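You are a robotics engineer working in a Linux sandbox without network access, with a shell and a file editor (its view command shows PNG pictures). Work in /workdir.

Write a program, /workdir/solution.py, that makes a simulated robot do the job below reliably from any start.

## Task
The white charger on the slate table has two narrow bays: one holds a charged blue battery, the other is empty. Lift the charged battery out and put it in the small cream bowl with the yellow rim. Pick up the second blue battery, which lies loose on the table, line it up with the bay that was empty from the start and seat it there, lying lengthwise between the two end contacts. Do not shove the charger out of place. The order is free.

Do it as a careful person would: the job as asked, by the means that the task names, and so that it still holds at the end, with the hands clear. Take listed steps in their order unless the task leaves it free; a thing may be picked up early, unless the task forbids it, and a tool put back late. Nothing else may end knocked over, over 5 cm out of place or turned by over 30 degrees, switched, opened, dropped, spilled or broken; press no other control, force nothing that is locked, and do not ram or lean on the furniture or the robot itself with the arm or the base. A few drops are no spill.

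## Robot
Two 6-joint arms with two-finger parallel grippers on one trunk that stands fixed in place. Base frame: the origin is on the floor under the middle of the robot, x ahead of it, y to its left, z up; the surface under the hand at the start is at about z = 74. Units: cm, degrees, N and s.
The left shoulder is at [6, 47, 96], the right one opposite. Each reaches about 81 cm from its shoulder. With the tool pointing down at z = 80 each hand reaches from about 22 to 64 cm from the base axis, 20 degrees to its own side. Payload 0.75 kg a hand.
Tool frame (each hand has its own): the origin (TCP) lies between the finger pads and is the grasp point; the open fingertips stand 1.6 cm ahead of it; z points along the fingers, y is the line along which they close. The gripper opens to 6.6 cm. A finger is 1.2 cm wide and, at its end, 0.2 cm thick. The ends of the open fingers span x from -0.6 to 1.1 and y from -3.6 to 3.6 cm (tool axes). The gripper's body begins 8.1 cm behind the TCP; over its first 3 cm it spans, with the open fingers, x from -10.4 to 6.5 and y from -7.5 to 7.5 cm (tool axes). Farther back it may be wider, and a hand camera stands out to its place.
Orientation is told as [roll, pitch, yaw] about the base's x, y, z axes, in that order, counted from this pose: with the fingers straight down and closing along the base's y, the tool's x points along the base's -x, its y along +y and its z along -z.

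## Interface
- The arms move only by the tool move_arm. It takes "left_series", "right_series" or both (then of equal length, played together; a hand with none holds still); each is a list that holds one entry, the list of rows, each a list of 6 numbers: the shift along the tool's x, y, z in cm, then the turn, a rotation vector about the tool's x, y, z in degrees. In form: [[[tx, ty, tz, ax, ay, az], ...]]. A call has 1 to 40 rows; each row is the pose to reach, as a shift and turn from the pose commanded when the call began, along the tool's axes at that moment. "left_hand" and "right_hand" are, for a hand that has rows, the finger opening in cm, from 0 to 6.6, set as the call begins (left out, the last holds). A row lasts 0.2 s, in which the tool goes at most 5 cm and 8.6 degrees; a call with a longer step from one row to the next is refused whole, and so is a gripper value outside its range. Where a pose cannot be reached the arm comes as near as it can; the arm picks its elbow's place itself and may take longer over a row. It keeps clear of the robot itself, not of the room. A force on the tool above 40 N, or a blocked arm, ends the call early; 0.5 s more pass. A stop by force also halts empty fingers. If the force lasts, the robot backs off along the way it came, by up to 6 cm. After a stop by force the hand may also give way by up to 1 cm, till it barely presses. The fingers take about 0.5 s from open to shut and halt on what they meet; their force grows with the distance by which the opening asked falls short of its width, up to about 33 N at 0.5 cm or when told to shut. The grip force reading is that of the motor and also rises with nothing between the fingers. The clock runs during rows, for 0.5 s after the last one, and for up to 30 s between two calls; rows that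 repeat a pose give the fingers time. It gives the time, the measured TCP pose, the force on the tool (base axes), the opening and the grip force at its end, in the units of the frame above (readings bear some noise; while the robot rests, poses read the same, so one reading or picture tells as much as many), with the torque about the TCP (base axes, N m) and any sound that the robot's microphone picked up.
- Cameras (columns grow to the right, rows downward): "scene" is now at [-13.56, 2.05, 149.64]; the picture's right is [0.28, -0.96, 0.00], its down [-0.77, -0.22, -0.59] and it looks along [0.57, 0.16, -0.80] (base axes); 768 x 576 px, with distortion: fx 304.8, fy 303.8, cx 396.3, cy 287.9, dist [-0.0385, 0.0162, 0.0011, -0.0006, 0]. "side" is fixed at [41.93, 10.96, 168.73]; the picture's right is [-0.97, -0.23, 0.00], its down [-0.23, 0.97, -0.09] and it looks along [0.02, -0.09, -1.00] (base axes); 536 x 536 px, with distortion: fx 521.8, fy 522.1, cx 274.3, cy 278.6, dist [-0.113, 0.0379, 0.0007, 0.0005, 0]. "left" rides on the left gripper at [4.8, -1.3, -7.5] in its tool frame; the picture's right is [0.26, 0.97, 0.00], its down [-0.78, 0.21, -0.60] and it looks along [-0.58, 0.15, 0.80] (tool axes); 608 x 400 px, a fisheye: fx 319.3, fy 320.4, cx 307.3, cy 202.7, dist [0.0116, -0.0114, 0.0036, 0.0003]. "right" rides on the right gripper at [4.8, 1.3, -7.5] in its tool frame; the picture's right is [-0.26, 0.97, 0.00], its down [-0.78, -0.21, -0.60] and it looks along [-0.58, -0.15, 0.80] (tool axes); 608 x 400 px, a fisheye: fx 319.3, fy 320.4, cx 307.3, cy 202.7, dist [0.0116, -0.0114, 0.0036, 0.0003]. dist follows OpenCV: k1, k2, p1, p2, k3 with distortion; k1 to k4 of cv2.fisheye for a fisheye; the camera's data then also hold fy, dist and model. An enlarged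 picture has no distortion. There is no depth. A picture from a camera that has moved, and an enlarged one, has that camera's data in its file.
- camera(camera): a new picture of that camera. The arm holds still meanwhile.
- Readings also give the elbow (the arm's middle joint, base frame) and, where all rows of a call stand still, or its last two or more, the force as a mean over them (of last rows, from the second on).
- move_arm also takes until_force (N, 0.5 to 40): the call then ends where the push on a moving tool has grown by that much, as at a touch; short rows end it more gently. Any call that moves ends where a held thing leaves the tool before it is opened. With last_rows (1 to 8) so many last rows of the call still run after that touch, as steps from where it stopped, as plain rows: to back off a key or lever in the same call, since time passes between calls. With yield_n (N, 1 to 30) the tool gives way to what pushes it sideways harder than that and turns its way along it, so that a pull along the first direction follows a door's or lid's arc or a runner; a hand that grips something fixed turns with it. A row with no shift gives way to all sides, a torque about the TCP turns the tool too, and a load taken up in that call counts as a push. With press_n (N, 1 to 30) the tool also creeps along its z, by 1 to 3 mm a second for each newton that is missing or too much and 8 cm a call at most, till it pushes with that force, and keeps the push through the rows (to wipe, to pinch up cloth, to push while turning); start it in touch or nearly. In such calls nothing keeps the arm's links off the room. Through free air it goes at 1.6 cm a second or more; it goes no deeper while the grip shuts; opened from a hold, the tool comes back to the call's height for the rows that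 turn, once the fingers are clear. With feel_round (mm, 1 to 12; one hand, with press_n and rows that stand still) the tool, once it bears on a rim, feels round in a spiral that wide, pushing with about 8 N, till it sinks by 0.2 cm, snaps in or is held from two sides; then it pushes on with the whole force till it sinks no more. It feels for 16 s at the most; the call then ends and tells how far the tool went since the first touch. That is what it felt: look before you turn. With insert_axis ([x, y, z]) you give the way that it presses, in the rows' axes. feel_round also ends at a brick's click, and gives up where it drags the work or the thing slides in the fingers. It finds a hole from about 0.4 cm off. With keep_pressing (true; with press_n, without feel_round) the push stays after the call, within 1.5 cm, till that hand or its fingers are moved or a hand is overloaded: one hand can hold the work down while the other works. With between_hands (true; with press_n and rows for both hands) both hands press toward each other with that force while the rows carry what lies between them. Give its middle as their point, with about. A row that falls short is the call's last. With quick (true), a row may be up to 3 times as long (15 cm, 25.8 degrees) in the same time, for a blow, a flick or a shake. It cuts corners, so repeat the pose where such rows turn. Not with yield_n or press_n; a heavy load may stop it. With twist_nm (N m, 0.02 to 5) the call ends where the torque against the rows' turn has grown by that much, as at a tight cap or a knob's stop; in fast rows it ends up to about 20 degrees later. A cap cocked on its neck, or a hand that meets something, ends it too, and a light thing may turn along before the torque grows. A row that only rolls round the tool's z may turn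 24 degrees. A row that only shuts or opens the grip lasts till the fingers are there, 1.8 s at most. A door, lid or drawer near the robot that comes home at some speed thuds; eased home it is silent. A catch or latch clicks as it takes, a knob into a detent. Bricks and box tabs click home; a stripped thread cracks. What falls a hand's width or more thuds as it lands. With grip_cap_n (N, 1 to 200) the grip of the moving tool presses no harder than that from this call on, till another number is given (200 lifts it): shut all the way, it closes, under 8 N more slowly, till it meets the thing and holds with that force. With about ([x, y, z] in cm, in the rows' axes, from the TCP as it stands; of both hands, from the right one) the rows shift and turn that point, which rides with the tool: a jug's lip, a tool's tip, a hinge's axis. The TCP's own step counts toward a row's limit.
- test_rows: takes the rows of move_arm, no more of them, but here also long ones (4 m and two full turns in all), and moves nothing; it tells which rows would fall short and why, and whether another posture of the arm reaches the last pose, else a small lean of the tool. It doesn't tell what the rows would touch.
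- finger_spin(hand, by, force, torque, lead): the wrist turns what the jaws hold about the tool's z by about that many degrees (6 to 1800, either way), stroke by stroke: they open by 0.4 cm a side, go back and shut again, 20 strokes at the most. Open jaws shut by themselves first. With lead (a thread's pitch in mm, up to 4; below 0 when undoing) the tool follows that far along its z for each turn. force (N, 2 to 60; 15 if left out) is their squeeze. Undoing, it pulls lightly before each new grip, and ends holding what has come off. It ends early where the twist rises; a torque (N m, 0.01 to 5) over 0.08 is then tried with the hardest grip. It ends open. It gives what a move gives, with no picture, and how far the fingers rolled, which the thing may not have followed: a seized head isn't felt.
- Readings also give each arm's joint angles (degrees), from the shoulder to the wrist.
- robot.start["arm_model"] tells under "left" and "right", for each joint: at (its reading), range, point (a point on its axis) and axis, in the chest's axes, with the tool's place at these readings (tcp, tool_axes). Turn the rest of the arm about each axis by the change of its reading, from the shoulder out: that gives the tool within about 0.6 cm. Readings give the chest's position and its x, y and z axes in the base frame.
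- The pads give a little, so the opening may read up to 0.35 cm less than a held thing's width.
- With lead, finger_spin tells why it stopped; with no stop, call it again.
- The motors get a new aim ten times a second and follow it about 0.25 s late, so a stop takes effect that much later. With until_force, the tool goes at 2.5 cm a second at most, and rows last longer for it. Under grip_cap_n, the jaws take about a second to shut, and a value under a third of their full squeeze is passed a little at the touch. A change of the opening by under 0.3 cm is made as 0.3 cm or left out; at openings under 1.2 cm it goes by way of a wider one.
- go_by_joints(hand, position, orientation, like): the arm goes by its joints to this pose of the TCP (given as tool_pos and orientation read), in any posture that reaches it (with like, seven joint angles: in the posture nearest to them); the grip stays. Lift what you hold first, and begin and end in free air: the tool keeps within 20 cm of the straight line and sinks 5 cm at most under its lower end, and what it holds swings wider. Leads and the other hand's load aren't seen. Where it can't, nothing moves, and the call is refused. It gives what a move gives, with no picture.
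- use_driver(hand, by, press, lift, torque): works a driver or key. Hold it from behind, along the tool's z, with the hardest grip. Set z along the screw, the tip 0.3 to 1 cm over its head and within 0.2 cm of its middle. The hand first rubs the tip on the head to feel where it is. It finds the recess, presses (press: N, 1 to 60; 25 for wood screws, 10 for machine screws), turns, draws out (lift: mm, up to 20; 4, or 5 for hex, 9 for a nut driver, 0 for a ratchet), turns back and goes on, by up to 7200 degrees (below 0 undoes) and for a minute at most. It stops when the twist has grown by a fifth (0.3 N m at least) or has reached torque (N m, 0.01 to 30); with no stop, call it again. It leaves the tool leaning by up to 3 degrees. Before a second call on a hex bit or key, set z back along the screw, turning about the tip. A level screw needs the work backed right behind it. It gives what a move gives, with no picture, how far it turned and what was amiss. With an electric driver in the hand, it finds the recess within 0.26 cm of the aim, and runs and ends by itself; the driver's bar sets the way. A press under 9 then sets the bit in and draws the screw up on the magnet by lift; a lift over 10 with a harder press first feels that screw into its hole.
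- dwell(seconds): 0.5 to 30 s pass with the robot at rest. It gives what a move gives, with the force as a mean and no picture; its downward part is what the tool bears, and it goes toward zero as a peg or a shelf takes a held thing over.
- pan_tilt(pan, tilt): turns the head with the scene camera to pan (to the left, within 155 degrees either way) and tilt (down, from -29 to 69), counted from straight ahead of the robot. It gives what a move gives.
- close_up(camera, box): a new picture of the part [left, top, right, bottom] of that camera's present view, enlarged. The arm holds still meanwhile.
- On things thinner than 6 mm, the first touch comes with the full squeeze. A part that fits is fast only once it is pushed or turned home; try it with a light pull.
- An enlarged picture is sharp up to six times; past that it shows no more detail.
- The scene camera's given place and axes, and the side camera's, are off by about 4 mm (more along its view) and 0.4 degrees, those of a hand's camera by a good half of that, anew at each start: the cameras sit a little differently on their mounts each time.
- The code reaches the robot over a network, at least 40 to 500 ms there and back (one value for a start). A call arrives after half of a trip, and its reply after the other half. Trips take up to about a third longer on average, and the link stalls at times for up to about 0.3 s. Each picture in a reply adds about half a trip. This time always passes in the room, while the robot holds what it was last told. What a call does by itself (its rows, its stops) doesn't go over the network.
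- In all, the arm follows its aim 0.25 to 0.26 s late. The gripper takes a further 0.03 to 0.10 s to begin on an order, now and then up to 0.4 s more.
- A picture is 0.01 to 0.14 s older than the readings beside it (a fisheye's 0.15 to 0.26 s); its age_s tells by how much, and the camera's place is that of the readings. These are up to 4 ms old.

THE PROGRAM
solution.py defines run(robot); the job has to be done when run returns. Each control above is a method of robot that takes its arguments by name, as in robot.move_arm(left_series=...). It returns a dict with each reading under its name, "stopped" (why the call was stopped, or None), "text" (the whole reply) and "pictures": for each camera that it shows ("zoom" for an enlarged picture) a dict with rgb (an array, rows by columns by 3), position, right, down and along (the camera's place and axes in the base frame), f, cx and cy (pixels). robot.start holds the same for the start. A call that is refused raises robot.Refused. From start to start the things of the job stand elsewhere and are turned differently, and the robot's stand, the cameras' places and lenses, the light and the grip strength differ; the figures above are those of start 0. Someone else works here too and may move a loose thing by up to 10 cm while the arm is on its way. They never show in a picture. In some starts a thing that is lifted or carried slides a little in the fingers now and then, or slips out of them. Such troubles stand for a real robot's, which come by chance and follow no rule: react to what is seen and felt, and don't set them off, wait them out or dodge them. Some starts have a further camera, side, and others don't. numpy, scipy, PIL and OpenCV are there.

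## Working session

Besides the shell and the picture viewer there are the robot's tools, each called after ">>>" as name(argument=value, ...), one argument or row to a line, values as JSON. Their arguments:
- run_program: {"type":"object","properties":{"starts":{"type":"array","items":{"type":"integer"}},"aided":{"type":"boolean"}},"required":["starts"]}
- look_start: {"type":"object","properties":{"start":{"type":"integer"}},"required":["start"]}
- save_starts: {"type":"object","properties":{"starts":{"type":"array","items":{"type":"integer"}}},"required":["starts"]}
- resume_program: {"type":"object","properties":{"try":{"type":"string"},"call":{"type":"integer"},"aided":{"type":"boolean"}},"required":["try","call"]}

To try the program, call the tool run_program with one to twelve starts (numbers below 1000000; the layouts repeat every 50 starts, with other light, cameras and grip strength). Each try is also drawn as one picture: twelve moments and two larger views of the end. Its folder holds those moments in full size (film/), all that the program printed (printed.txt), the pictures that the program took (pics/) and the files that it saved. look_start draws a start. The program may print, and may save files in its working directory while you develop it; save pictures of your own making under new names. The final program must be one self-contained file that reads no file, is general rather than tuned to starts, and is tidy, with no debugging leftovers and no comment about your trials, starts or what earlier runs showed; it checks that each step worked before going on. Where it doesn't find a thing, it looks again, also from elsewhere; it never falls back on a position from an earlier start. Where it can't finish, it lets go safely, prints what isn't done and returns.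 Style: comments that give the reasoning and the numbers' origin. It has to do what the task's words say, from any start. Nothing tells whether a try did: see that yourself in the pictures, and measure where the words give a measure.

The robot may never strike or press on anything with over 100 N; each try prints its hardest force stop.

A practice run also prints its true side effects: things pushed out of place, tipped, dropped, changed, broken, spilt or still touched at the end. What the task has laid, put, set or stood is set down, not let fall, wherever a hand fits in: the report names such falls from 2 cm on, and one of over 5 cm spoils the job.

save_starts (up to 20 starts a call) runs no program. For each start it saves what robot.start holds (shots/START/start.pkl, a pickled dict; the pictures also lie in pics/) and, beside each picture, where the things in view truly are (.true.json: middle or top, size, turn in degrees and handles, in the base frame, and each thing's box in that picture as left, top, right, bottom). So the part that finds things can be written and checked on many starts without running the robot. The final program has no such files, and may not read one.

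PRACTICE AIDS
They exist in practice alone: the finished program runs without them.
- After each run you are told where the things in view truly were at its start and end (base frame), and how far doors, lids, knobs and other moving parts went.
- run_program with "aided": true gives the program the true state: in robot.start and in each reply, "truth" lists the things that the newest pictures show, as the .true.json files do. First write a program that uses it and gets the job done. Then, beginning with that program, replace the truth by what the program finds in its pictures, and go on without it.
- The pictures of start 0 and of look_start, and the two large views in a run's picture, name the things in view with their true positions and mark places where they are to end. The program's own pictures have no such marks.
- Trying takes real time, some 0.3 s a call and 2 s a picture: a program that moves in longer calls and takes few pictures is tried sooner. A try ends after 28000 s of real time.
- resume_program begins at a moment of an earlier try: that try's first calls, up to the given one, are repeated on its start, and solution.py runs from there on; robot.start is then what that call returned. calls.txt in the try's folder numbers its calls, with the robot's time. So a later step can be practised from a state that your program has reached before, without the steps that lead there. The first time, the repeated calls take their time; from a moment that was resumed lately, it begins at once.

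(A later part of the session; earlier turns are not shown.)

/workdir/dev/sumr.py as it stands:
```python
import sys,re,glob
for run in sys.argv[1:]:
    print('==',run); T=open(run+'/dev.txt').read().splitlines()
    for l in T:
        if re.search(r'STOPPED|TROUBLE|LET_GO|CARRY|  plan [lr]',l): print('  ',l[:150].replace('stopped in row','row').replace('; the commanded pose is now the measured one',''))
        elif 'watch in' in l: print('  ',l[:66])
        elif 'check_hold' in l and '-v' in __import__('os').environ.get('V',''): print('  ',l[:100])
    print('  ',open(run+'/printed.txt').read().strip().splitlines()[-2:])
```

```bash
cd /workdir && python3 dev/sumr.py runs/012_start{0,1,3,4,5,6}; sed -n 1,24p runs/012_start2/dev.txt | grep -v truth | cut -c1-200;  sed -n 1,16p runs/012_start8/dev.txt | grep -v truth| cut -c1-200
```

```text
== runs/012_start0
     18.0 CARRY loose
     18.0   plan right grip axis [-0.91  0.00  0.42] pitch 25 roll 10 
     64.0   watch in bay frame [-0.52  0.25  3.21] h-0.0 t4.0 held [-
     72.7 STOPPED row 4 (right hand): the force on the tool passed its limit at 40 N (the readings are from after the stop); the commanded pos
     72.7 LET_GO loose right
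     97.5 TROUBLE Trouble('the right arm was stopped: row 4 (right hand): the force on the tool passed its limit at 40 N (the readings are fro
    116.2 CARRY loose
    116.2   plan right grip axis [-0.87  0.00  0.50] pitch 30 roll 0 
    157.3   watch in bay frame [-0.21  0.19  3.02] h-0.0 t1.9 held [-
    165.5   watch in bay frame [ 0.06  0.01  1.50] h1.6 t0.1 held [-0
    168.4   watch in bay frame [-0.22 -0.18  1.01] h-1.6 t-2.3 held [
    180.9   watch in bay frame [-0.06 -0.05  0.92] h-0.3 t-1.7 held [
    190.4   watch in bay frame [ 0.06  0.11  1.44] h0.6 t2.7 held [-0
    194.9   watch in bay frame [-0.05 -0.06  1.46] h-1.6 t-2.7 held [
    207.7   watch in bay frame [ 0.06 -0.00  1.46] h0.1 t0.7 held [-0
    210.9   watch in bay frame [-0.18 -0.31  0.55] h-0.1 t-0.4 held [
    216.7 CARRY charged
    216.7   plan left grip axis [-0.91  0.00  0.42] pitch 25 roll -9 
   ['Done: the loose cell seated in the empty bay.', 'Done: the charged cell in the bowl.']
== runs/012_start1
     21.9 CARRY loose
     21.9   plan right grip axis [-0.98  0.00  0.17] pitch 10 roll -5 
     76.4   watch in bay frame [-0.24  0.17  3.03] h0.6 t1.7 held [-0
     84.8   watch in bay frame [-0.02 -0.03  1.56] h-0.3 t-2.2 held [
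     88.8   watch in bay frame [ 0.01 -0.03  0.24] h0.4 t-0.7 held [-
     96.3 CARRY charged
     96.3   plan right grip axis [-0.91  0.00  0.42] pitch 25 roll 0 
   ['Done: the loose cell seated in the empty bay.', 'Done: the charged cell in the bowl.']
== runs/012_start3
     17.9 CARRY loose
     17.9   plan right grip axis [-0.98  0.00  0.17] pitch 10 roll 0 
     63.4   watch in bay frame [-0.17  0.12  3.20] h-0.6 t1.5 held [-
     68.3   watch in bay frame [ 0.06  0.06  1.47] h0.2 t-1.6 held [-
     71.1   watch in bay frame [-0.11 -0.06  0.20] h-0.4 t-1.7 held [
     76.8 CARRY charged
     76.8   plan right grip axis [-1.00  0.00  0.09] pitch 5 roll 0 
   ['Done: the loose cell seated in the empty bay.', 'Done: the charged cell in the bowl.']
== runs/012_start4
     16.6 CARRY loose
     16.6   plan right grip axis [-0.87  0.00  0.50] pitch 30 roll -5 
     58.8   watch in bay frame [-0.13  0.02  3.21] h0.1 t-0.4 held [-
     70.5   watch in bay frame [ 0.01 -0.13  1.40] h-0.5 t-0.6 held [
     72.9   watch in bay frame [-0.18 -0.15  0.29] h0.4 t-0.6 held [-
     78.1 CARRY charged
     78.1   plan left grip axis [-0.91  0.00  0.42] pitch 25 roll -6 
    108.4 STOPPED row 4 (left hand): the held thing left the tool
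    108.4 LET_GO charged left
    109.4 TROUBLE Trouble('the left arm was stopped: row 4 (left hand): the held thing left the tool; the commanded pose is now the measured o
    122.3 CARRY charged
    122.3   plan right grip axis [-0.91  0.00  0.42] pitch 25 roll 0 
    136.3 LET_GO charged right
    136.3 TROUBLE Trouble('the right arm cannot reach along its way')
    148.4 CARRY charged
    148.4   plan right grip axis [-0.91  0.00  0.42] pitch 25 roll 0 
    161.8 LET_GO charged right
    161.8 TROUBLE Trouble('the right arm cannot reach along its way')
    173.9 CARRY charged
    173.9   plan right grip axis [-0.91  0.00  0.42] pitch 25 roll 0 
    187.4 LET_GO charged right
    187.4 TROUBLE Trouble('the right arm cannot reach along its way')
    199.5 CARRY charged
    199.5   plan right grip axis [-0.87  0.00  0.50] pitch 30 roll 0 
    213.0 LET_GO charged right
    213.0 TROUBLE Trouble('the right arm cannot reach along its way')
    225.2 CARRY charged
    225.2   plan right grip axis [-0.91  0.00  0.42] pitch 25 roll 0 
    238.9 CARRY charged
    238.9   plan right grip axis [-0.82  0.00  0.57] pitch 35 roll 3 
    282.4 CARRY charged
    282.4   plan left grip axis [ 1.00 -0.00 -0.09] pitch 5 roll 0 
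   ['Done: the loose cell seated in the empty bay.', 'Done: the charged cell in the bowl.']
== runs/012_start5
     17.9 CARRY loose
     17.9   plan right grip axis [ 0.97 -0.00 -0.26] pitch 15 roll -5 
     62.4   watch in bay frame [-0.42  0.50  3.45] h178.7 t1.3 held [
     70.9   watch in bay frame [-0.02 -0.06  1.39] h180.0 t0.4 held [
     73.6   watch in bay frame [ 0.26 -0.11 -0.08] h-179.2 t-3.1 held
     79.2 CARRY charged
     79.2   plan right grip axis [-0.98  0.00  0.17] pitch 10 roll 0 
    120.0 CARRY charged
    120.0   plan left grip axis [-1.00  0.00  0.09] pitch 5 roll 0 
   ['Done: the loose cell seated in the empty bay.', 'Done: the charged cell in the bowl.']
== runs/012_start6
     17.1 CARRY loose
     17.1   plan right grip axis [ 0.97 -0.00 -0.26] pitch 15 roll 0 
     54.1   watch in bay frame [-0.16  0.03  3.39] h179.7 t3.1 held [
     60.8   watch in bay frame [-0.03  0.08  1.42] h179.3 t-0.4 held 
     63.3   watch in bay frame [-0.20 -0.09  0.35] h-179.9 t-0.8 held
     68.8 CARRY charged
     68.8   plan right grip axis [-0.98  0.00  0.17] pitch 10 roll 0 
    109.3 CARRY charged
    109.3   plan left grip axis [-1.00  0.00  0.09] pitch 5 roll 0 
   ['Done: the loose cell seated in the empty bay.', 'Done: the charged cell in the bowl.']
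   1.4     fit#2 finger 100/102 [  34.02    7.97  101.38] h179.9 t0.4 moved [-0.16 -0.13  0.72 -0.07 -0.05  0.01]
   1.4     fit#3 finger 102/102 [ 37.72 -17.05  96.85] h-179.8 t0.7 moved [-0.14 -0.08 -0.34 -0.04  0.04  0.05]
   1.4 SURVEY
   6.9   travel left to [  36.00   36.00  104.00] err [ 0.10  0.06 -0.34  0.20  0.52 -0.17] q [20 -6 99  0 88 20] 
  11.7   travel right to [ 36.00 -36.00 104.00] err [ 0.05  0.04 -0.29 -0.24  0.62  0.24] q [20 -6 99  0 88 20] 
  12.7     fit#9 charger 203/206 [54.84 -5.00 76.19] h0.1 t0.6 moved [-0.36 -0.20  0.19  0.20 -0.60  0.15]
  12.7     bowl#9 [ 37.50   9.50  74.00] h0.0 t0.0
  19.1   travel left to [ 53.22   8.93  91.39] err [ 0.03  0.04  0.01  0.30 -0.03  0.04] q [ 31  36  67  27  55 -55] 
  19.1     fit#11 charger 192/195 [54.53 -4.95 76.08] h-1.2 t0.4 moved [-0.08  0.06  0.08  0.12 -0.45 -1.22]
  19.1   correct left by [ 0.48 -0.06 -0.08 -0.12  0.45  1.37] off [-0.05  0.08  0.03 -0.20 -0.35  1.43] shift [ 0.11 -0.13 -0.01] 
  19.1     cells#11 ['[56.71 -7.22 76.72] h0.0 t0.0 L0.99', '[ 57.52 -11.71  76.72] h64.0 t0.0 L0.96']
  19.1     fit#11 cell 63/68 [56.69 -7.00 76.71] h5.9 t4.5 moved [-0.03  0.21 -0.00 -0.00 -4.48  5.88]
  19.1     fit#11 cell 63/68 [56.69 -7.00 76.71] h5.9 t4.5 moved [-0.03  0.21 -0.00 -0.00 -4.48  5.88]
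  19.1     cells#9 ['[ 58.15 -15.05  74.72] h64.0 t0.0 L0.96', '[58.68 -7.44 74.72] h0.0 t0.0 L0.75']
  19.1 TROUBLE Trouble('there is not one cell in a bay and one on the table')
  19.1 SURVEY
  25.1   travel left to [  36.00   36.00  104.00] err [ 0.06  0.07 -0.36  0.15  0.38 -0.18] q [20 -7 99  0 88 18] 
   1.3     fit#2 finger 101/102 [ 33.65  10.40  97.88] h179.6 t0.4 moved [ 0.11 -0.00  0.04  0.11  0.11 -0.43]
   1.3     fit#3 finger 88/102 [ 48.33 -32.49  95.61] h-179.8 t0.8 moved [ 0.02 -0.05 -0.17 -0.10  0.03  0.24]
   1.3 SURVEY
   6.0   travel left to [  36.00   36.00  104.00] err [ 0.10 -0.06 -0.49  0.34  0.89 -0.16] q [20 -6 99  0 88 20] 
   9.8   travel right to [ 36.00 -36.00 104.00] err [ 0.04 -0.04 -0.32 -0.12  0.56  0.04] q [20 -6 99  0 88 20] 
  10.7     fit#9 charger 167/170 [ 49.73 -10.10  76.07] h0.3 t0.5 moved [-0.27 -0.10  0.07  0.04 -0.47  0.29]
  10.7     bowl#9 [ 53.25  11.50  74.00] h0.0 t0.0
  16.8   travel left to [ 51.77   3.40  90.98] err [-0.06 -0.02 -0.10  0.38  0.17 -0.33] q [ 35  47  48  29  67 -62] 
  16.8     fit#11 charger 114/168 [ 42.67 -11.00  76.81] h-178.2 t-0.3 moved [ 0.08  1.11  0.81 -1.63 -0.45 -4.22]
  16.8   correct left by [  7.12   0.89  -0.81  -0.57   2.57 178.49] off [  9.19   2.41   1.75 -53.40  32.64 188.60] shift [ -8.18 -40.25   3.89] 
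  16.8     cells#11 []
```

```bash
cd /workdir && ls && wc -l src/*.py && cat src/a_head.py && cat src/b_vision.py
```

```text
dev
lst.py
pics
runs
shots
solution.py
src
start0
  143 src/a_head.py
  447 src/b_vision.py
  228 src/c_arm.py
  546 src/d_job.py
 1364 total
"""Swap the batteries ("cells") of a two-bay charger.

The head camera finds charger, bowl and cells to about a centimetre. All finer work
is done with the hand cameras, by fitting 3-D outlines of the known things to the
edges in a picture. One hand seats the loose cell while the other hand's camera
watches from the side; then the charged cell goes to the bowl, by way of the table
where no single arm reaches both. Every step is checked and, if need be, redone.

Units are cm and degrees. A pose is a 4 x 4 matrix in the base frame.
"""
import contextlib
import itertools

import cv2
import numpy as np
from scipy.ndimage import correlate1d, maximum_filter1d
from scipy.spatial import ConvexHull
from scipy.spatial.transform import Rotation

# ---- Sizes of the things, measured in enlarged pictures -----------------------------
TABLE_Z = 74.0                      # given with the robot
WORK_AREA = ((18, 76), (-48, 38))   # x and y range of the table that the arms can serve
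DECK_X, DECK_Z = 18.0, 84.0         # front edge and top of the robot's own deck

# Cell frame: origin in the middle, x from the white end to the blue end.
CELL_R, CELL_HALF, BAND_X = 0.715, 2.45, -1.15

# Charger frame: origin in the middle of the top face, x from the display to the bays.
CHARGER_HALF, CHARGER_H, EDGE_R = (5.85, 5.0), 2.0, 0.62
DISPLAY_X, DISPLAY_Y = (-4.85, -2.85), 2.25
LAMP_X, LAMP_Y, LAMP_R, LAMP_H = -3.85, 3.6, 0.39, 0.09
BAY_X, BAY_Y = 1.55, 2.2
BAY_HALF = (2.65, 0.85)             # inside: a cell has 0.2 of play each way lengthwise
WALL, RAIL_H, CONTACT_H = 0.3, 0.5, 1.2
CORD_H = 8.0                        # the cord arches this high behind the charger

BOWL_R, BOWL_H, BOWL_FLOOR = 7.4, 5.6, 0.5

# Hand frame: the tool's axes, with the origin midway between the fingers' ends.
TIP_IN_TOOL = (0.3, 0.0, 1.6)
TIP_HALF, TIP_THICK = 0.51, 0.16
WIDE_OPEN = 6.6

EX, EY, EZ = np.eye(3)
DOWN = np.diag([-1.0, 1.0, -1.0])   # tool axes at orientation [0, 0, 0]


class Trouble(Exception):
    """A step did not work. The job looks afresh and tries again."""


# ---- Geometry -----------------------------------------------------------------------
def unit(v):
    return v / (np.linalg.norm(v, axis=-1, keepdims=True) + 1e-12)


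def turn(rotvec):
    return cv2.Rodrigues(np.radians(np.asarray(rotvec, float)))[0]


def rotvec_of(rotation):
    return Rotation.from_matrix(rotation).as_rotvec(degrees=True)


def wrap(angle):
    return (angle + 180) % 360 - 180


def heading(v):
    return np.degrees(np.arctan2(v[1], v[0]))


def frame(rotation=np.eye(3), place=(0, 0, 0)):
    pose = np.eye(4)
    pose[:3, :3], pose[:3, 3] = rotation, place
    return pose


def level(place, yaw):
    return frame(turn(EZ * yaw), place)


def inv(pose):
    return frame(pose[:3, :3].T, -pose[:3, :3].T @ pose[:3, 3])


def apply(pose, points):
    return np.asarray(points, float) @ pose[:3, :3].T + pose[:3, 3]


def shifted(pose, shift):
    return frame(pose[:3, :3], pose[:3, 3] + shift)


def nudged(pose, change):
    """The pose shifted by change[:3] and turned about its own origin by change[3:]."""
    return frame(turn(change[3:]) @ pose[:3, :3], pose[:3, 3] + change[:3])


def change_between(pose, goal):
    """The change for which nudged(pose, change) is the goal."""
    return np.r_[goal[:3, 3] - pose[:3, 3], rotvec_of(goal[:3, :3] @ pose[:3, :3].T)]


def apart(a, b):
    """Distance between two poses as seen from above."""
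    return np.linalg.norm(a[:2, 3] - b[:2, 3])


def rolled(cell, roll, up=EZ):
    """The same cell, its frame turned about the axis to stand upright and then by roll."""
    x = cell[:3, 0]
    y = unit(np.cross(up, x))
    return frame(np.stack([x, y, np.cross(x, y)], 1) @ turn(EX * roll), cell[:3, 3])


def eased(rows):
    """Shares of a way that needs so many rows at full pace, slowing down to its end."""
    return np.sin(np.linspace(0, np.pi / 2, int(1.5 * rows) + 3)[1:])


def corners(*ranges):
    return np.array(list(itertools.product(*ranges)), float)


def solid(points):
    """A convex body, as the planes of its faces."""
    return ConvexHull(points).equations


def unhidden(points, eye, solids):
    """Which points can be seen from the eye, past the solids."""
    seen = np.ones(len(points), bool)
    for planes in solids:
        height = planes[:, :3] @ eye + planes[:, 3]
        slope = (points - eye) @ planes[:, :3].T
        crossing = -height / np.where(np.abs(slope) < 1e-9, 1e-9, slope)
        enters = np.where(slope < 0, crossing, 0).max(1)
        leaves = np.where(slope >= 0, crossing, 1).min(1)
        seen &= np.maximum(enters, 0) >= np.minimum(leaves, 1)
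    return seen


# ---- Pictures -----------------------------------------------------------------------
class View:
    """A picture, the camera's pose (x right, y down, z along) and what blocks its sight."""

    def __init__(self, picture, pose=None, solids=()):
        self.lens = picture
        axes = np.array([picture["right"], picture["down"], picture["along"]]).T
        told = frame(Rotation.from_matrix(axes).as_matrix(), picture["position"])
        self.pose = told if pose is None else pose
        self.solids = list(solids)
        # Slate and charger are both grey, so the median tint is the camera's colour cast.
        rgb = picture["rgb"].astype(np.float32)
        some = rgb[::4, ::4].reshape(-1, 3)
        some = some[(some.mean(1) > 40) & (some.max(1) < 245)]
        if len(some):
            rgb /= np.median(some / some.mean(1, keepdims=True), axis=0)
        self.rgb = rgb

    @property
    def eye(self):
        return self.pose[:3, 3]

    def pixels(self, points, pose=None):
        lens = self.lens
        x, y, z = np.moveaxis(apply(inv(self.pose if pose is None else pose), points), -1, 0)
        if lens.get("model") == "fisheye":
            r = np.hypot(x, y) + 1e-12
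            angle = np.arctan2(r, z)
            gain = angle * np.polyval([*lens["dist"][::-1], 1], angle ** 2) / r
            x, y = x * gain, y * gain
        else:
            x, y = x / np.maximum(z, 1e-3), y / np.maximum(z, 1e-3)
            if lens.get("dist") is not None:
                k1, k2, p1, p2, k3 = lens["dist"]
                r2 = x * x + y * y
                gain = np.polyval([k3, k2, k1, 1], r2)
                x, y = (x * gain + 2 * p1 * x * y + p2 * (r2 + 2 * x * x),
                        y * gain + 2 * p2 * x * y + p1 * (r2 + 2 * y * y))
        return np.stack([lens["cx"] + lens["f"] * x,
                         lens["cy"] + lens.get("fy", lens["f"]) * y], -1)

    def px_per_cm(self, point):
        return self.lens["f"] / np.linalg.norm(point - self.eye)

    def covers(self, pixels):
        size = np.array(self.rgb.shape[1::-1])
        return ((pixels > 3) & (pixels < size - 4)).all(-1)

    def sees(self, points):
        flat = points.reshape(-1, 3)
        seen = self.covers(self.pixels(flat)) & unhidden(flat, self.eye, self.solids)
        return seen.reshape(points.shape[:-1])

    def colours(self, pixels, blur=0):
        rgb = cv2.GaussianBlur(self.rgb, (0, 0), blur) if blur > 0.4 else self.rgb
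        pixels = pixels.astype(np.float32)
        return cv2.remap(rgb, pixels[..., 0], pixels[..., 1], cv2.INTER_LINEAR,
                         borderMode=cv2.BORDER_REPLICATE)

    def from_above(self, area, z, step):
        """The picture laid on the plane at height z: grid points, colours, visibility."""
        xs, ys = (np.arange(low, high, step) for low, high in area)
        grid = np.stack(np.meshgrid(xs, ys, [z], indexing="ij"), -1)[:, :, 0]
        seen = self.sees(grid)
        middle = grid[seen].mean(0) if seen.any() else grid.mean((0, 1))
        return grid, self.colours(self.pixels(grid), 0.4 * step * self.px_per_cm(middle)), seen

    def box_round(self, points, square):
        """A box in this picture that holds the points, for an enlargement."""
        pixels, size = self.pixels(points), np.array(self.rgb.shape[1::-1])
        low, high = pixels.min(0), pixels.max(0)
        span = np.maximum(high - low, size[0] / 6)      # sharp up to six times
        span = np.minimum(span.max(), size.min()) if square else np.minimum(span, size)
        low = np.clip((low + high - span) / 2, 0, size - span)
        return [int(v) for v in (*low, *(low + span))]


def along_sight(view, point, z):
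    """The point at height z that the view shows in the same place."""
    return view.eye + (point - view.eye) * (z - view.eye[2]) / (point[2] - view.eye[2])


def around(place, radius):
    return [(v - radius, v + radius) for v in place[:2]]


# Tints are taken relative to brightness, which makes them hold in light and shade.
def bright(c):
    return c.mean(-1)


def green(c):
    return (c[..., 1] - (c[..., 0] + c[..., 2]) / 2) / (bright(c) + 10)


def blue(c):
    return (c[..., 2] - c[..., 0]) / (bright(c) + 10)


def yellow(c):
    return (np.minimum(c[..., 0], c[..., 1]) - c[..., 2]) / (bright(c) + 10)


# Kinds of edge: each rates the step from the colour inside an outline to that outside.
def dark_edge(inner, outer):
    return (bright(outer) - bright(inner)) * (bright(inner) < 0.85 * bright(outer))


def light_edge(inner, outer):
    return dark_edge(outer, inner)


def green_edge(inner, outer):
    return (bright(outer) - bright(inner)) * (green(inner) - green(outer) > 0.012)


def band_edge(inner, outer):
    """The cell's white band: brighter than the table, and creamier than the charger."""
    brighter = bright(outer) < 0.85 * bright(inner)
    return np.linalg.norm(inner - outer, axis=-1) * (brighter | (blue(outer) - blue(inner) > 0.015))


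def blue_edge(inner, outer):
    return np.linalg.norm(inner - outer, axis=-1) * (blue(inner) - blue(outer) > 0.05)


# ---- Outlines: rows of points, each with its tangent, outward direction and kind ------
def line(a, b, outward, kind, count):
    a, b = np.array(a, float), np.array(b, float)
    points = a + (b - a) * (np.arange(count)[:, None] + 0.5) / count
    return (points, np.tile(unit(b - a), (count, 1)), np.tile(outward, (count, 1)),
            np.full(count, kind))


def rod_side(a, b, radius, outward, kind, count, eye):
    """The line along which a rod with the axis a-b turns away from the eye."""
    points, along, _, kinds = line(a, b, outward, kind, count)
    to_eye = eye - points[0] - along[0] * ((eye - points[0]) @ along[0])
    sideways = unit(np.cross(along[0], to_eye))
    sideways *= np.sign(sideways @ outward)
    lean = min(radius / np.linalg.norm(to_eye), 0.99)
    normal = unit(to_eye) * lean + sideways * np.sqrt(1 - lean ** 2)
    return points + radius * normal, along, np.tile(normal, (count, 1)), kinds


def arc(centre, u, v, radius, half_angle, kind, count, outward=None):
    angle = np.radians(half_angle * ((2 * np.arange(count)[:, None] + 1) / count - 1))
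    radial = np.cos(angle) * u + np.sin(angle) * v
    return (centre + radius * radial, np.cos(angle) * v - np.sin(angle) * u,
            radial if outward is None else np.tile(outward, (count, 1)), np.full(count, kind))


def joined(parts):
    return [np.concatenate(column) for column in zip(*parts)]


def charger_outline(eye, first_eye):
    """Display, lamps and the body's rounded top edges. Edges that face the camera are
    left out; first_eye decides which, so that the list stays the same during a fit."""
    (near, far), (half_x, half_y), r = DISPLAY_X, CHARGER_HALF, EDGE_R
    parts = []
    for s, x in ((-1, near), (1, far)):
        parts.append(line([x, 0.1 - DISPLAY_Y, 0], [x, DISPLAY_Y - 0.1, 0], s * EX, green_edge, 24))
        parts.append(line([near + 0.1, s * DISPLAY_Y, 0], [far - 0.1, s * DISPLAY_Y, 0],
                          s * EY, green_edge, 12))
        lamp = np.array([LAMP_X, s * LAMP_Y, 0])
        rim = arc(lamp, EX, EY, LAMP_R, 180, dark_edge, 16)
        rim[0][:, 2] = LAMP_H * (rim[2] @ (first_eye - lamp) < 0)   # its far side stands up
        parts.append(rim)
        if s * first_eye[1] < half_y:
            y, x = s * (half_y - r), half_x - r - 0.2
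            parts.append(rod_side([-x, y, -r], [x, y, -r], r, s * EY + 0.3 * EZ,
                                  light_edge, 36, eye))
        if s * first_eye[0] < half_x:
            x, y = s * (half_x - r), half_y - r - 0.2
            parts.append(rod_side([x, -y, -r], [x, y, -r], r, s * EX + 0.3 * EZ,
                                  light_edge, 30, eye))
    return joined(parts)


def cell_outline(eye, first_eye):
    """Both sides, the near half of the band's border, and of each end the half that
    stands against the background: the far one if the end's face is in sight."""
    facing = unit(eye * [0, 1, 1])
    across = np.cross(EX, facing)
    parts = [arc(EX * BAND_X, facing, across, CELL_R, 60, blue_edge, 14, -EX)]
    for s, kind in ((1, blue_edge), (-1, band_edge)):
        half = -facing if s * first_eye[0] > CELL_HALF else facing
        parts.append(arc(s * EX * CELL_HALF, half, across, CELL_R, 60, kind, 14, s * EX))
    for side in (across, -across):
        parts.append(rod_side(EX * (BAND_X + 0.1), EX * (CELL_HALF - 0.1), CELL_R, side,
                              blue_edge, 22, eye))
        parts.append(rod_side(EX * (0.1 - CELL_HALF), EX * (BAND_X - 0.1), CELL_R, side,
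                              band_edge, 6, eye))
    return joined(parts)


def finger_outline(_, __):
    """The ends of the wide open fingers as their own camera sees them."""
    parts = []
    for s in (1, -1):
        outer = np.array([TIP_HALF, s * (WIDE_OPEN / 2 + TIP_THICK), 0])
        near, far = corners((TIP_HALF, -TIP_HALF), [s * WIDE_OPEN / 2], [0])
        back, pad = np.array([0.198, s * 0.439, -1]), np.array([-0.333, s * 0.088, -1])
        parts += [line(outer + 0.15 * back, outer + 2.6 * back, s * EY, dark_edge, 20),
                  line(outer, near, EZ, dark_edge, 3),
                  line(near - 0.1 * EX, far + 0.1 * EX, -s * EY, dark_edge, 8),
                  line(far + 0.15 * pad, far + 3 * pad, -s * EY, dark_edge, 20)]
    return joined(parts)


def finger_solids(hand, opening):
    """Each finger as a wedge and the block behind it, from three of its cross-sections."""
    solids = []
    for s in (1, -1):
        tip, root, base = (corners(xs, s * (opening / 2 + np.array(ys)), [z]) for xs, ys, z in (
            ((-0.55, 0.55), (0, 0.2), 0.05), ((-2.05, 1.5), (0.4, 2.3), -4.5),
            ((-2.1, 1.5), (0.85, 4.0), -9.7)))
        knuckle = corners((-2.05, 1.5), [s * (opening / 2 + 3.4)], [-4.5])
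        solids += [solid(apply(hand, np.vstack(part))) for part in ((tip, root), (root, knuckle, base))]
    return solids


def bay_solids(charger):
    """The contacts at the ends of both bays, and the rails along their sides."""
    (half_x, half_y), wall = BAY_HALF, np.array([0, WALL])
    boxes = []
    for y, s in itertools.product((BAY_Y, -BAY_Y), (1, -1)):
        boxes += [corners(BAY_X + s * (half_x + wall), (y - half_y, y + half_y), (0, CONTACT_H + 0.05)),
                  corners((BAY_X - half_x, BAY_X + half_x), y + s * (half_y + wall), (0, RAIL_H + 0.05))]
    return [solid(apply(charger, box)) for box in boxes]


def cell_solid(cell):
    return solid(apply(cell, corners((-2.7, 2.7), (-0.85, 0.85), (-0.85, 0.85))))


# ---- Fitting an outline to the edges in pictures --------------------------------------
def find_edges(view, pixels, normals, kinds, reach):
    """Along each normal, the offset of the best edge of its kind within reach (pixels)."""
    step = max(0.5, reach / 30)
    count = int(reach / step) + 8
    offsets = np.arange(-count, count + 1) * step
    lines = pixels[:, None] + offsets[:, None] * normals[:, None]
    along = normals[:, None, ::-1] * [-1, 1]
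    colours = np.mean([view.colours(lines + k * along) for k in range(-2, 3)], axis=0)
    taps = np.arange(-7, 8)
    weights = np.maximum(taps, 0) * np.exp(-taps ** 2 / 12.5)   # half a Gaussian's slope
    outer = correlate1d(colours, weights / weights.sum(), axis=1)
    inner = correlate1d(colours, weights[::-1] / weights.sum(), axis=1)
    rating = np.zeros(colours.shape[:2])
    for kind in set(kinds):
        rating[kinds == kind] = kind(inner[kinds == kind], outer[kinds == kind])
    best = 8 + np.argmax((rating * np.exp(-0.5 * (offsets / reach) ** 2))[:, 8:-8], axis=1)
    before, peak, after = (rating[np.arange(len(best)), best + k] for k in (-1, 0, 1))
    between = 0.5 * (before - after) / np.minimum(before - 2 * peak + after, -1e-6)
    found = (peak > 4) & (best > 8) & (best < len(offsets) - 9)     # 4 is above the grain
    return offsets[best] + step * np.clip(between, -1, 1), found


def fit(views, outline, guess, spread, reach):
    """Move a thing from its guessed pose until its outline lies on the pictures' edges.

    spread says how far the guess may be off, as shift and turn along the thing's own
    axes; reach (cm) is how far edges are sought at first. Returns the pose and the
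    number of outline points that lie on an edge and that are in sight.
    """
    spread = np.array(spread, float)
    first_eyes = [apply(inv(guess), view.eye) for view in views]

    def pose_at(x):
        return guess @ nudged(np.eye(4), x)

    def shape(x, k):
        pose = pose_at(x)
        points, along, outward, kinds = outline(apply(inv(pose), views[k].eye), first_eyes[k])
        return apply(pose, points), along @ pose[:3, :3].T, outward @ pose[:3, :3].T, kinds

    def misses(x):
        return np.concatenate([
            ((views[k].pixels(shape(x, k)[0]) - edge) * normals).sum(1)[found]
            for k, (edge, normals, found) in enumerate(matches)])

    x = np.zeros(6)
    widest = max(3.0, reach * max(view.px_per_cm(guess[:3, 3]) for view in views))
    for pixel_reach in [widest, *np.geomspace(widest, 3, 6), 3]:
        matches, in_sight = [], 0
        for k, view in enumerate(views):
            points, along, outward, kinds = shape(x, k)
            pixels = view.pixels(points)
            normals = unit(view.pixels(points + 0.01 * along) - pixels)[:, ::-1] * [-1, 1]
            side = ((view.pixels(points + 0.01 * outward) - pixels) * normals).sum(1)
            normals *= np.where(side < 0, -1, 1)[:, None]
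            offsets, found = find_edges(view, pixels, normals, kinds, pixel_reach)
            seen = view.sees(points)
            in_sight += seen.sum()
            matches.append((pixels + offsets[:, None] * normals, normals, found & seen))
        miss = misses(x)
        slopes = np.stack([(misses(x + 1e-3 * e) - miss) / 1e-3 for e in np.eye(6)], 1)
        step = np.zeros(6)
        for scale in np.geomspace(pixel_reach, max(pixel_reach / 5, 0.8), 6):
            weight = (1 + ((miss + slopes @ step) / scale) ** 2) ** -2 / max(scale, 1) ** 2
            step = -np.linalg.solve(slopes.T @ (weight[:, None] * slopes) + np.diag(spread ** -2),
                                    slopes.T @ (weight * miss) + x / spread ** 2)
        x += step
    return pose_at(x), int((np.abs(misses(x)) < 1.3).sum()), int(in_sight)


# ---- Finding things from scratch ------------------------------------------------------
def fit_charger(view, guess, spread, reach):
    """The charger's pose, or None unless most of a fair part of its outline is there."""
    pose, hits, in_sight = fit([view], charger_outline, guess, spread, reach)
    return pose if hits >= max(60, 0.6 * in_sight) else None


def charger_guesses(view, area):
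    """The best few matches of the charger's top view, in brightness and in green."""
    step, half = 0.4, 23        # the pattern is 18 cm wide: the body and some table
    grid, colours, seen = view.from_above(area, TABLE_Z + CHARGER_H, step)
    if seen.sum() < 500:
        return []
    maps = [np.where(seen, m, np.median(m[seen])).astype(np.float32)
            for m in (np.log(bright(colours) + 10), np.clip(green(colours), -0.05, 0.15))]
    offsets = np.stack(np.mgrid[-half:half + 1, -half:half + 1], -1) * step
    matches = []
    for yaw in range(0, 360, 6):
        x, y = np.moveaxis(offsets @ turn(EZ * yaw)[:2, :2], -1, 0)
        body = (abs(x) < CHARGER_HALF[0]) & (abs(y) < CHARGER_HALF[1])
        display = (x > DISPLAY_X[0]) & (x < DISPLAY_X[1]) & (abs(y) < DISPLAY_Y)
        lamps = np.hypot(x - LAMP_X, abs(y) - LAMP_Y) < LAMP_R + 0.1
        score = sum(cv2.matchTemplate(m, pattern.astype(np.float32), cv2.TM_CCOEFF_NORMED)
                    for m, pattern in zip(maps, (body - 0.3 * display - lamps, display)))
        i, j = np.unravel_index(np.argmax(score), score.shape)
        matches.append((score[i, j], level(grid[i + half, j + half], yaw)))
    return [pose for _, pose in sorted(matches, key=lambda m: -m[0])[:4]]


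def find_charger(view, area):
    for guess in charger_guesses(view, area):
        pose = fit_charger(view, guess, [1, 1, 1, 4, 4, 4], 1.0)
        if pose is not None:
            return pose
    return None


def find_bowl(view, area):
    """The bowl's foot: where a circle of its size is yellower than just outside of it."""
    step = 0.25
    grid, colours, seen = view.from_above([(a - 9, b + 9) for a, b in area],
                                          TABLE_Z + BOWL_H, step)
    tint = cv2.dilate(yellow(colours), np.ones((3, 3)))     # the rim is thin
    edge = int(9 / step)

    def ring(image, radius, angle):
        i, j = edge + np.round(radius / step * np.array([np.cos(angle), np.sin(angle)])).astype(int)
        return image[i:i + len(image) - 2 * edge, j:j + image.shape[1] - 2 * edge]

    votes = voters = 0
    for angle in np.linspace(0, 2 * np.pi, 48, endpoint=False):
        both = ring(seen, BOWL_R - 0.3, angle) & ring(seen, BOWL_R + 1.2, angle)
        rise = ring(tint, BOWL_R - 0.3, angle) - ring(tint, BOWL_R + 1.2, angle)
        votes = votes + both * np.clip(rise / 0.25, -1, 1)
        voters = voters + both
    score = cv2.GaussianBlur(votes / np.maximum(voters, 20), (0, 0), 1.5)
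    i, j = np.unravel_index(np.argmax(score), score.shape)
    if score[i, j] < 0.5:
        return None
    return level(grid[i + edge, j + edge] - EZ * BOWL_H, 0)


def blue_spots(view, area, z):
    """The middles of patches that are bluer than their surroundings, largest first."""
    step = 0.25
    grid, colours, seen = view.from_above(area, z, step)
    tint = np.clip(128 + 100 * blue(colours), 0, 255).astype(np.uint8)
    excess = (tint.astype(float) - np.maximum(cv2.medianBlur(tint, 31), 120)) / 100
    mask = (seen & (excess > 0.2)).astype(np.uint8)
    mask = cv2.morphologyEx(mask, cv2.MORPH_CLOSE, np.ones((3, 3)))     # bridge highlights
    count, labels = cv2.connectedComponents(mask)
    patches = sorted((grid[labels == k] for k in range(1, count)), key=len, reverse=True)
    # The blue part covers 5 cm2, more when seen aslant and less when partly hidden.
    return [p.mean(0) for p in patches if 1.2 < len(p) * step ** 2 < 20]


def on_cell(view, poses, xs, ys):
    """Colours and visibility of points so far along and across each of the cells."""
    poses = np.array(poses)
    centre, axis = poses[:, None, :3, 3], poses[:, None, :3, 0]
    across = unit(np.cross(axis, view.eye - centre))
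    x, y = corners(xs, ys, [0])[:, :2].T[:, :, None]
    height = np.sqrt(np.maximum(CELL_R ** 2 - y ** 2, 0))
    points = centre + x * axis + y * across + height * np.cross(across, axis)
    blur = 0.08 * view.px_per_cm(poses[0, :3, 3])
    return view.colours(view.pixels(points), blur), view.sees(points)


def cell_likeness(view, poses):
    """For each pose, up to 1: blue where a cell there would be blue, and not round it."""
    def blue_share(xs, ys):
        colours, seen = on_cell(view, poses, xs, ys)
        blueness = np.clip((blue(colours) - 0.08) / 0.2, 0, 1)
        return (blueness * seen).sum(1) / np.maximum(seen.sum(1), 0.4 * seen.shape[1])

    body, on_top = np.linspace(BAND_X + 0.2, CELL_HALF - 0.2, 8), (-0.45, 0, 0.45)
    ends = BAND_X - 0.6, BAND_X - 0.25, CELL_HALF + 0.25, CELL_HALF + 0.6
    return blue_share(body, on_top) - 0.5 * (blue_share(body, (-1, 1)) + blue_share(ends, on_top))


def flipped(cell):
    """The cell with the same blue part, but with its white end on the other side."""
    return cell @ level([BAND_X + CELL_HALF, 0, 0], 180)


def find_cells(view, area, z):
    """The cells that lie level at about this height, the clearest first. The white end
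    is taken to be the brighter one, which may be wrong on anything but the dark table."""
    blue_middle, found = (BAND_X + CELL_HALF) / 2, []
    for spot in blue_spots(view, area, z)[:6]:
        poses = [level(spot, yaw) @ frame(place=[x - blue_middle, y, 0]) for yaw, x, y in
                 corners(range(0, 180, 8), np.arange(-0.9, 1, 0.3), (-0.25, 0, 0.25))]
        likeness = cell_likeness(view, poses)
        cell = poses[np.argmax(likeness)]
        both = [cell, flipped(cell)]
        glow = bright(on_cell(view, both, (-2.1, -1.8, -1.5), (-0.3, 0, 0.3))[0]).mean(1)
        if likeness.max() > 0.4 and all(apart(cell, other) > 1.3 for _, other in found):
            found.append((likeness.max(), both[np.argmax(glow)]))
    return [cell for _, cell in sorted(found, key=lambda pair: -pair[0])]


def fit_cell(view, guess, changes, spread, either_way=False):
    """A cell's exact pose, or None. The outline is fitted from the guess, and also from
    that one of the changes to it which suits the colours best."""
    poses = [guess @ nudged(np.eye(4), change) for change in changes]
    size = np.linalg.norm(changes / np.maximum(abs(changes).max(0), 1e-6), axis=1)
    starts = [guess, poses[np.argmax(cell_likeness(view, poses) - 0.06 * size)]]
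    if either_way:
        starts.append(flipped(starts[1]))
    pose, hits, in_sight = max((fit([view], cell_outline, start, spread, 0.4) for start in starts),
                               key=lambda result: result[1])
    return pose if hits >= max(25, 0.5 * in_sight) else None


def refind_cell(view, guess, height_doubt, either_way=False):
    """The exact pose of a cell that is within about a centimetre of the guess, or None."""
    changes = corners(np.arange(-1.5, 1.6, 0.25), np.arange(-0.75, 0.8, 0.25), [0],
                      [0], [0], range(-10, 11, 5))
    return fit_cell(view, guess, changes, [0.5, 0.5, height_doubt, 0.01, 6, 6], either_way)
```

```bash
cd /workdir && cat src/c_arm.py
```

```text
# ---- The arms -----------------------------------------------------------------------
JOINTS = [0, 1, 3, 4, 5, 6]     # waist, shoulder, elbow, forearm, wrist, roll
TIP = frame(place=TIP_IN_TOOL)


def leaning(yaw, pitch):
    """Hand axes with the fingers pointing down, but leaning toward the yaw's direction."""
    return turn(EZ * yaw) @ turn(EY * -pitch) @ DOWN


class Arm:
    """One arm with its camera. Two errors lie between a command and the fingers: friction
    makes each joint lag its aim, and each joint truly stands a little off its reading."""

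    def __init__(self, robot, name, readings):
        self.robot, self.name, self.readings = robot, name, readings
        self.side = 1 if name == "left" else -1
        model = readings["arm_model"][name]
        chest = frame(np.array(readings["chest axes"]).T, readings["chest position"])
        self.home = np.array(model["at"])[JOINTS]
        self.points = apply(chest, model["point"])[JOINTS]
        self.axes = unit(np.array(model["axis"])[JOINTS]) @ chest[:3, :3].T
        tool_axes = Rotation.from_matrix(np.array(model["tool_axes"]).T).as_matrix()
        self.home_hand = chest @ frame(tool_axes, model["tcp"]) @ TIP
        self.low, self.high = np.array(model["range"])[JOINTS].T + [[2], [-2]]
        self.low[[2, 4]] = 30, 10   # elbow and wrist stay clear of their singular, straight poses
        self.offsets = np.zeros(6)          # true minus read angles
        self.shift = np.zeros(3)            # takes up the head camera's error
        self.calibrated = False
        self.aim, self.aim_known = self.joints + self.usual_lags(self.joints).mean(0), False
        self.shut = False
        self.held = None                    # pose of a held cell in the hand frame
        self.lens = readings["pictures"][name]
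        self.camera = inv(self.hand) @ View(self.lens).pose

    def reading(self, key):
        return np.array(self.readings[f"{self.name}_{key}"])

    @property
    def joints(self):
        return self.reading("joint angles")[JOINTS]

    # -- kinematics
    def forward(self, angles):
        """The hand's pose, and how it changes per degree of each joint."""
        pose, points, axes = np.eye(4), [], []
        for point, axis, angle in zip(self.points, self.axes, angles - self.home):
            points.append(apply(pose, point))
            axes.append(pose[:3, :3] @ axis)
            rotation = turn(axis * angle)
            pose = pose @ frame(rotation, point - rotation @ point)
        pose = pose @ self.home_hand
        return pose, np.hstack([np.radians(np.cross(axes, pose[:3, 3] - points)), axes]).T

    def hand_at(self, joints):
        return shifted(self.forward(joints + self.offsets)[0], self.shift)

    def rounding(self):
        """Angles read to 0.1 degrees only, the tool's place to 0.1 mm: this is the rest."""
        return self.reading("tool_pos") - (self.forward(self.joints)[0] @ inv(TIP))[:3, 3]

    @property
    def hand(self):
        return shifted(self.hand_at(self.joints), self.rounding())

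    def joints_for(self, hand, near=None):
        """The joint readings for a hand pose (Newton's method), or None if out of reach."""
        hand = shifted(hand, -self.shift)
        wrist = apply(hand @ inv(self.home_hand), self.points[4])
        if np.linalg.norm(wrist - self.points[1]) > 60:         # 60.6 with a straight elbow
            return None
        angles = (self.home if near is None else near) + self.offsets
        for _ in range(30):
            pose, slopes = self.forward(angles)
            step = np.linalg.lstsq(slopes, change_between(pose, hand), rcond=None)[0]
            angles = wrap(angles + step * min(1, 30 / (abs(step).max() + 1e-9)))
            angles[[2, 4]] = np.maximum(angles[[2, 4]], (20, 5))
            if abs(step).max() < 0.03:
                joints = angles - self.offsets
                return joints if ((joints > self.low) & (joints < self.high)).all() else None
        return None

    def strain(self, hand):
        """0 for an easy posture and about 1 where just enough room for corrections is left."""
        joints = self.joints_for(hand)
        if joints is None:
            return np.inf
        room = np.minimum(joints - self.low, self.high - joints) - [5, 2, 6, 5, 6, 12]
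        if room.min() < 0:
            return np.inf
        return (np.maximum(1 - room / [20, 8, 20, 90, 25, 40], 0) ** 2).sum()

    def correct(self, seen, true):
        """A thing that seemed to be at one pose is at another, and so is the hand. The
        blame is shared by how far off each part usually is: the wrist's joints most."""
        goal = true @ inv(seen) @ self.hand
        doubt = np.array([0.6, 0.5, 0.5, 2.5, 2.5, 2.5, 0.6, 0.6, 0.3])
        for _ in range(3):
            slopes = np.hstack([self.forward(self.joints + self.offsets)[1], np.eye(6, 3)])
            step = doubt * (np.linalg.pinv(slopes * doubt) @ change_between(self.hand, goal))
            self.offsets, self.shift = self.offsets + step[:6], self.shift + step[6:]

    # -- moving
    def usual_lags(self, joints):
        """Aim minus angle for falling and for rising angles, measured in small steps.
        Shoulder and elbow also sag, and the shoulder's friction grows with its load."""
        reach = np.linalg.norm((self.forward(joints)[0][:3, 3] - self.points[1])[:2])
        lifting = -0.4 - 2.35 * min(1, (reach / 55) ** 2)
        return np.array([[-0.17, lifting, -0.85, -0.17, -0.22, -0.25],
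                         [0.17, -0.3, 0.1, 0.17, 0.22, 0.25]])

    def send(self, aims, **options):
        """Command joint aims as rows, split up to keep under 5 cm and 8.6 degrees a row."""
        def tool(aim):
            return self.forward(aim)[0] @ inv(TIP)

        steps = [self.aim]
        for aim in aims:
            change = change_between(tool(steps[-1]), tool(aim))
            extra = int(max(np.linalg.norm(change[:3]) / 4.4, np.linalg.norm(change[3:]) / 7.6))
            steps += list(np.linspace(steps[-1], aim, extra + 2)[1:])
        for first in range(1, len(steps), 40):
            origin, part = inv(tool(self.aim)), steps[first:first + 40]
            rows = [change_between(np.eye(4), origin @ tool(aim)).tolist() for aim in part]
            reply = self.robot.move_arm(**{f"{self.name}_series": [rows]}, **options)
            self.readings.update(reply)
            self.aim = part[-1]
            if reply["stopped"] or abs(self.aim - self.joints).max() > 8:
                self.aim = self.joints + self.usual_lags(self.joints).mean(0)
                self.aim_known = False
                raise Trouble(f"the {self.name} arm was stopped: {reply['stopped']}")

    def drive(self, goals):
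        """Go through joint readings, one a row, with each aim ahead by the joint's lag.
        A joint that is stuck beyond its usual lag keeps half the excess, to come free."""
        joints = self.joints
        lags, aims = self.aim - joints, []
        for goal in goals:
            moves = abs(goal - joints) > 0.04
            falling, rising = self.usual_lags(goal)
            needed = np.where(goal > joints, np.maximum(rising, (rising + lags) / 2),
                              np.minimum(falling, (falling + lags) / 2))
            lags, joints = np.where(moves, needed, lags), np.where(moves, goal, joints)
            aims.append(joints + lags)
        self.send(aims + 2 * aims[-1:])     # two more rows to come to rest

    def follow(self, hands):
        goals, rounding = [self.joints], self.rounding()
        for hand in hands:
            goals.append(self.joints_for(shifted(hand, -rounding), goals[-1]))
            if goals[-1] is None:
                raise Trouble(f"the {self.name} arm cannot reach along its way")
        self.drive(goals[1:])

    def move(self, goal, pace=0.6):
        """A straight move of at most pace cm a row."""
        start = self.hand
        change = change_between(start, goal)
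        length = max(np.linalg.norm(change[:3]), np.linalg.norm(change[3:]) / 4)
        self.follow([nudged(start, change * share) for share in eased(length / pace)])

    def inch(self, goal):
        """A move of up to a centimetre or so, good to about 0.7 mm sideways. Waist and
        elbow, whose friction would blur it, stand still, at the price of a slight tilt;
        the shoulder, which is worst at turning back, only joins in for a real step."""
        slopes = self.forward(self.joints + self.offsets)[1]
        change = change_between(self.hand, goal)
        for used, served in (([1, 3, 4, 5], [0, 1, 2, 5]), ([3, 4, 5], [0, 1, 5])):
            step = np.zeros(6)
            step[used] = np.linalg.solve(slopes[np.ix_(served, used)], change[served])
            if not -0.3 < step[1] < 0.06:
                break
        self.drive([self.joints + step * share for share in eased(abs(step).max() / 0.6)])

    def home_in(self, goal, along, across):
        """Inch on till the readings show the hand within so much of the goal, along and
        across the cell. The joints stick and slip, so this may take some tries."""
        for _ in range(6):
            miss = (self.hand[:3, 3] - goal[:3, 3]) @ turn(EZ * heading(goal[:3, 0]))
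            if abs(miss[0]) < along and abs(miss[1]) < across and -0.3 < miss[2] < 0.12:
                break
            self.inch(goal)

    def settle_aim(self):
        """Rows are relative to the last aim, which is unknown at first and after a stop.
        One absolute move, on the spot and in free air, makes it known."""
        if not self.aim_known:
            tool = self.forward(self.aim)[0] @ inv(TIP)
            angles = Rotation.from_matrix(tool[:3, :3] @ DOWN).as_euler("xyz", degrees=True)
            self.readings.update(self.robot.go_by_joints(
                hand=self.name, position=tool[:3, 3].tolist(), orientation=angles.tolist(),
                like=self.reading("joint angles").tolist()))
            self.aim_known = True

    def set_fingers(self, opening):
        self.shut = opening == 0
        self.send([self.aim], **{f"{self.name}_hand": opening})

    def holds(self):
        """Whether the fingers have shut on a cell; the pads give by up to 0.35."""
        return self.shut and 2 * CELL_R - 0.55 < self.reading("opening") < 2 * CELL_R + 0.25

    def note_hold(self, cell):
        self.held = rolled(inv(self.hand) @ cell, 0, up=-EZ)

    # -- seeing
    def solids(self):
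        """The fingers. Their pads give, so on a cell they stand wider than they read."""
        return finger_solids(self.hand, max(self.reading("opening"), 2 * CELL_R + 0.02))

    def look(self, zoom_on=None):
        """A new view from the hand, enlarged on the given points if there are any."""
        pose = self.hand @ self.camera
        if zoom_on is None:
            picture = self.robot.camera(camera=self.name)["pictures"][self.name]
        else:
            box = View(self.lens, pose).box_round(zoom_on, square=True)
            picture = self.robot.close_up(camera=self.name, box=box)["pictures"]["zoom"]
        return View(picture, pose, self.solids())

    def calibrate_camera(self):
        """The camera sits some 2 mm off its given place. Its view of the fingers tells how."""
        view = self.look()
        view.solids = []
        hand, hits, _ = fit([view], finger_outline, self.hand, [0.2, 0.2, 0.25, 0.3, 0.3, 0.3], 0.8)
        if hits >= 50:
            self.camera = inv(hand) @ view.pose
        return hits >= 50
```

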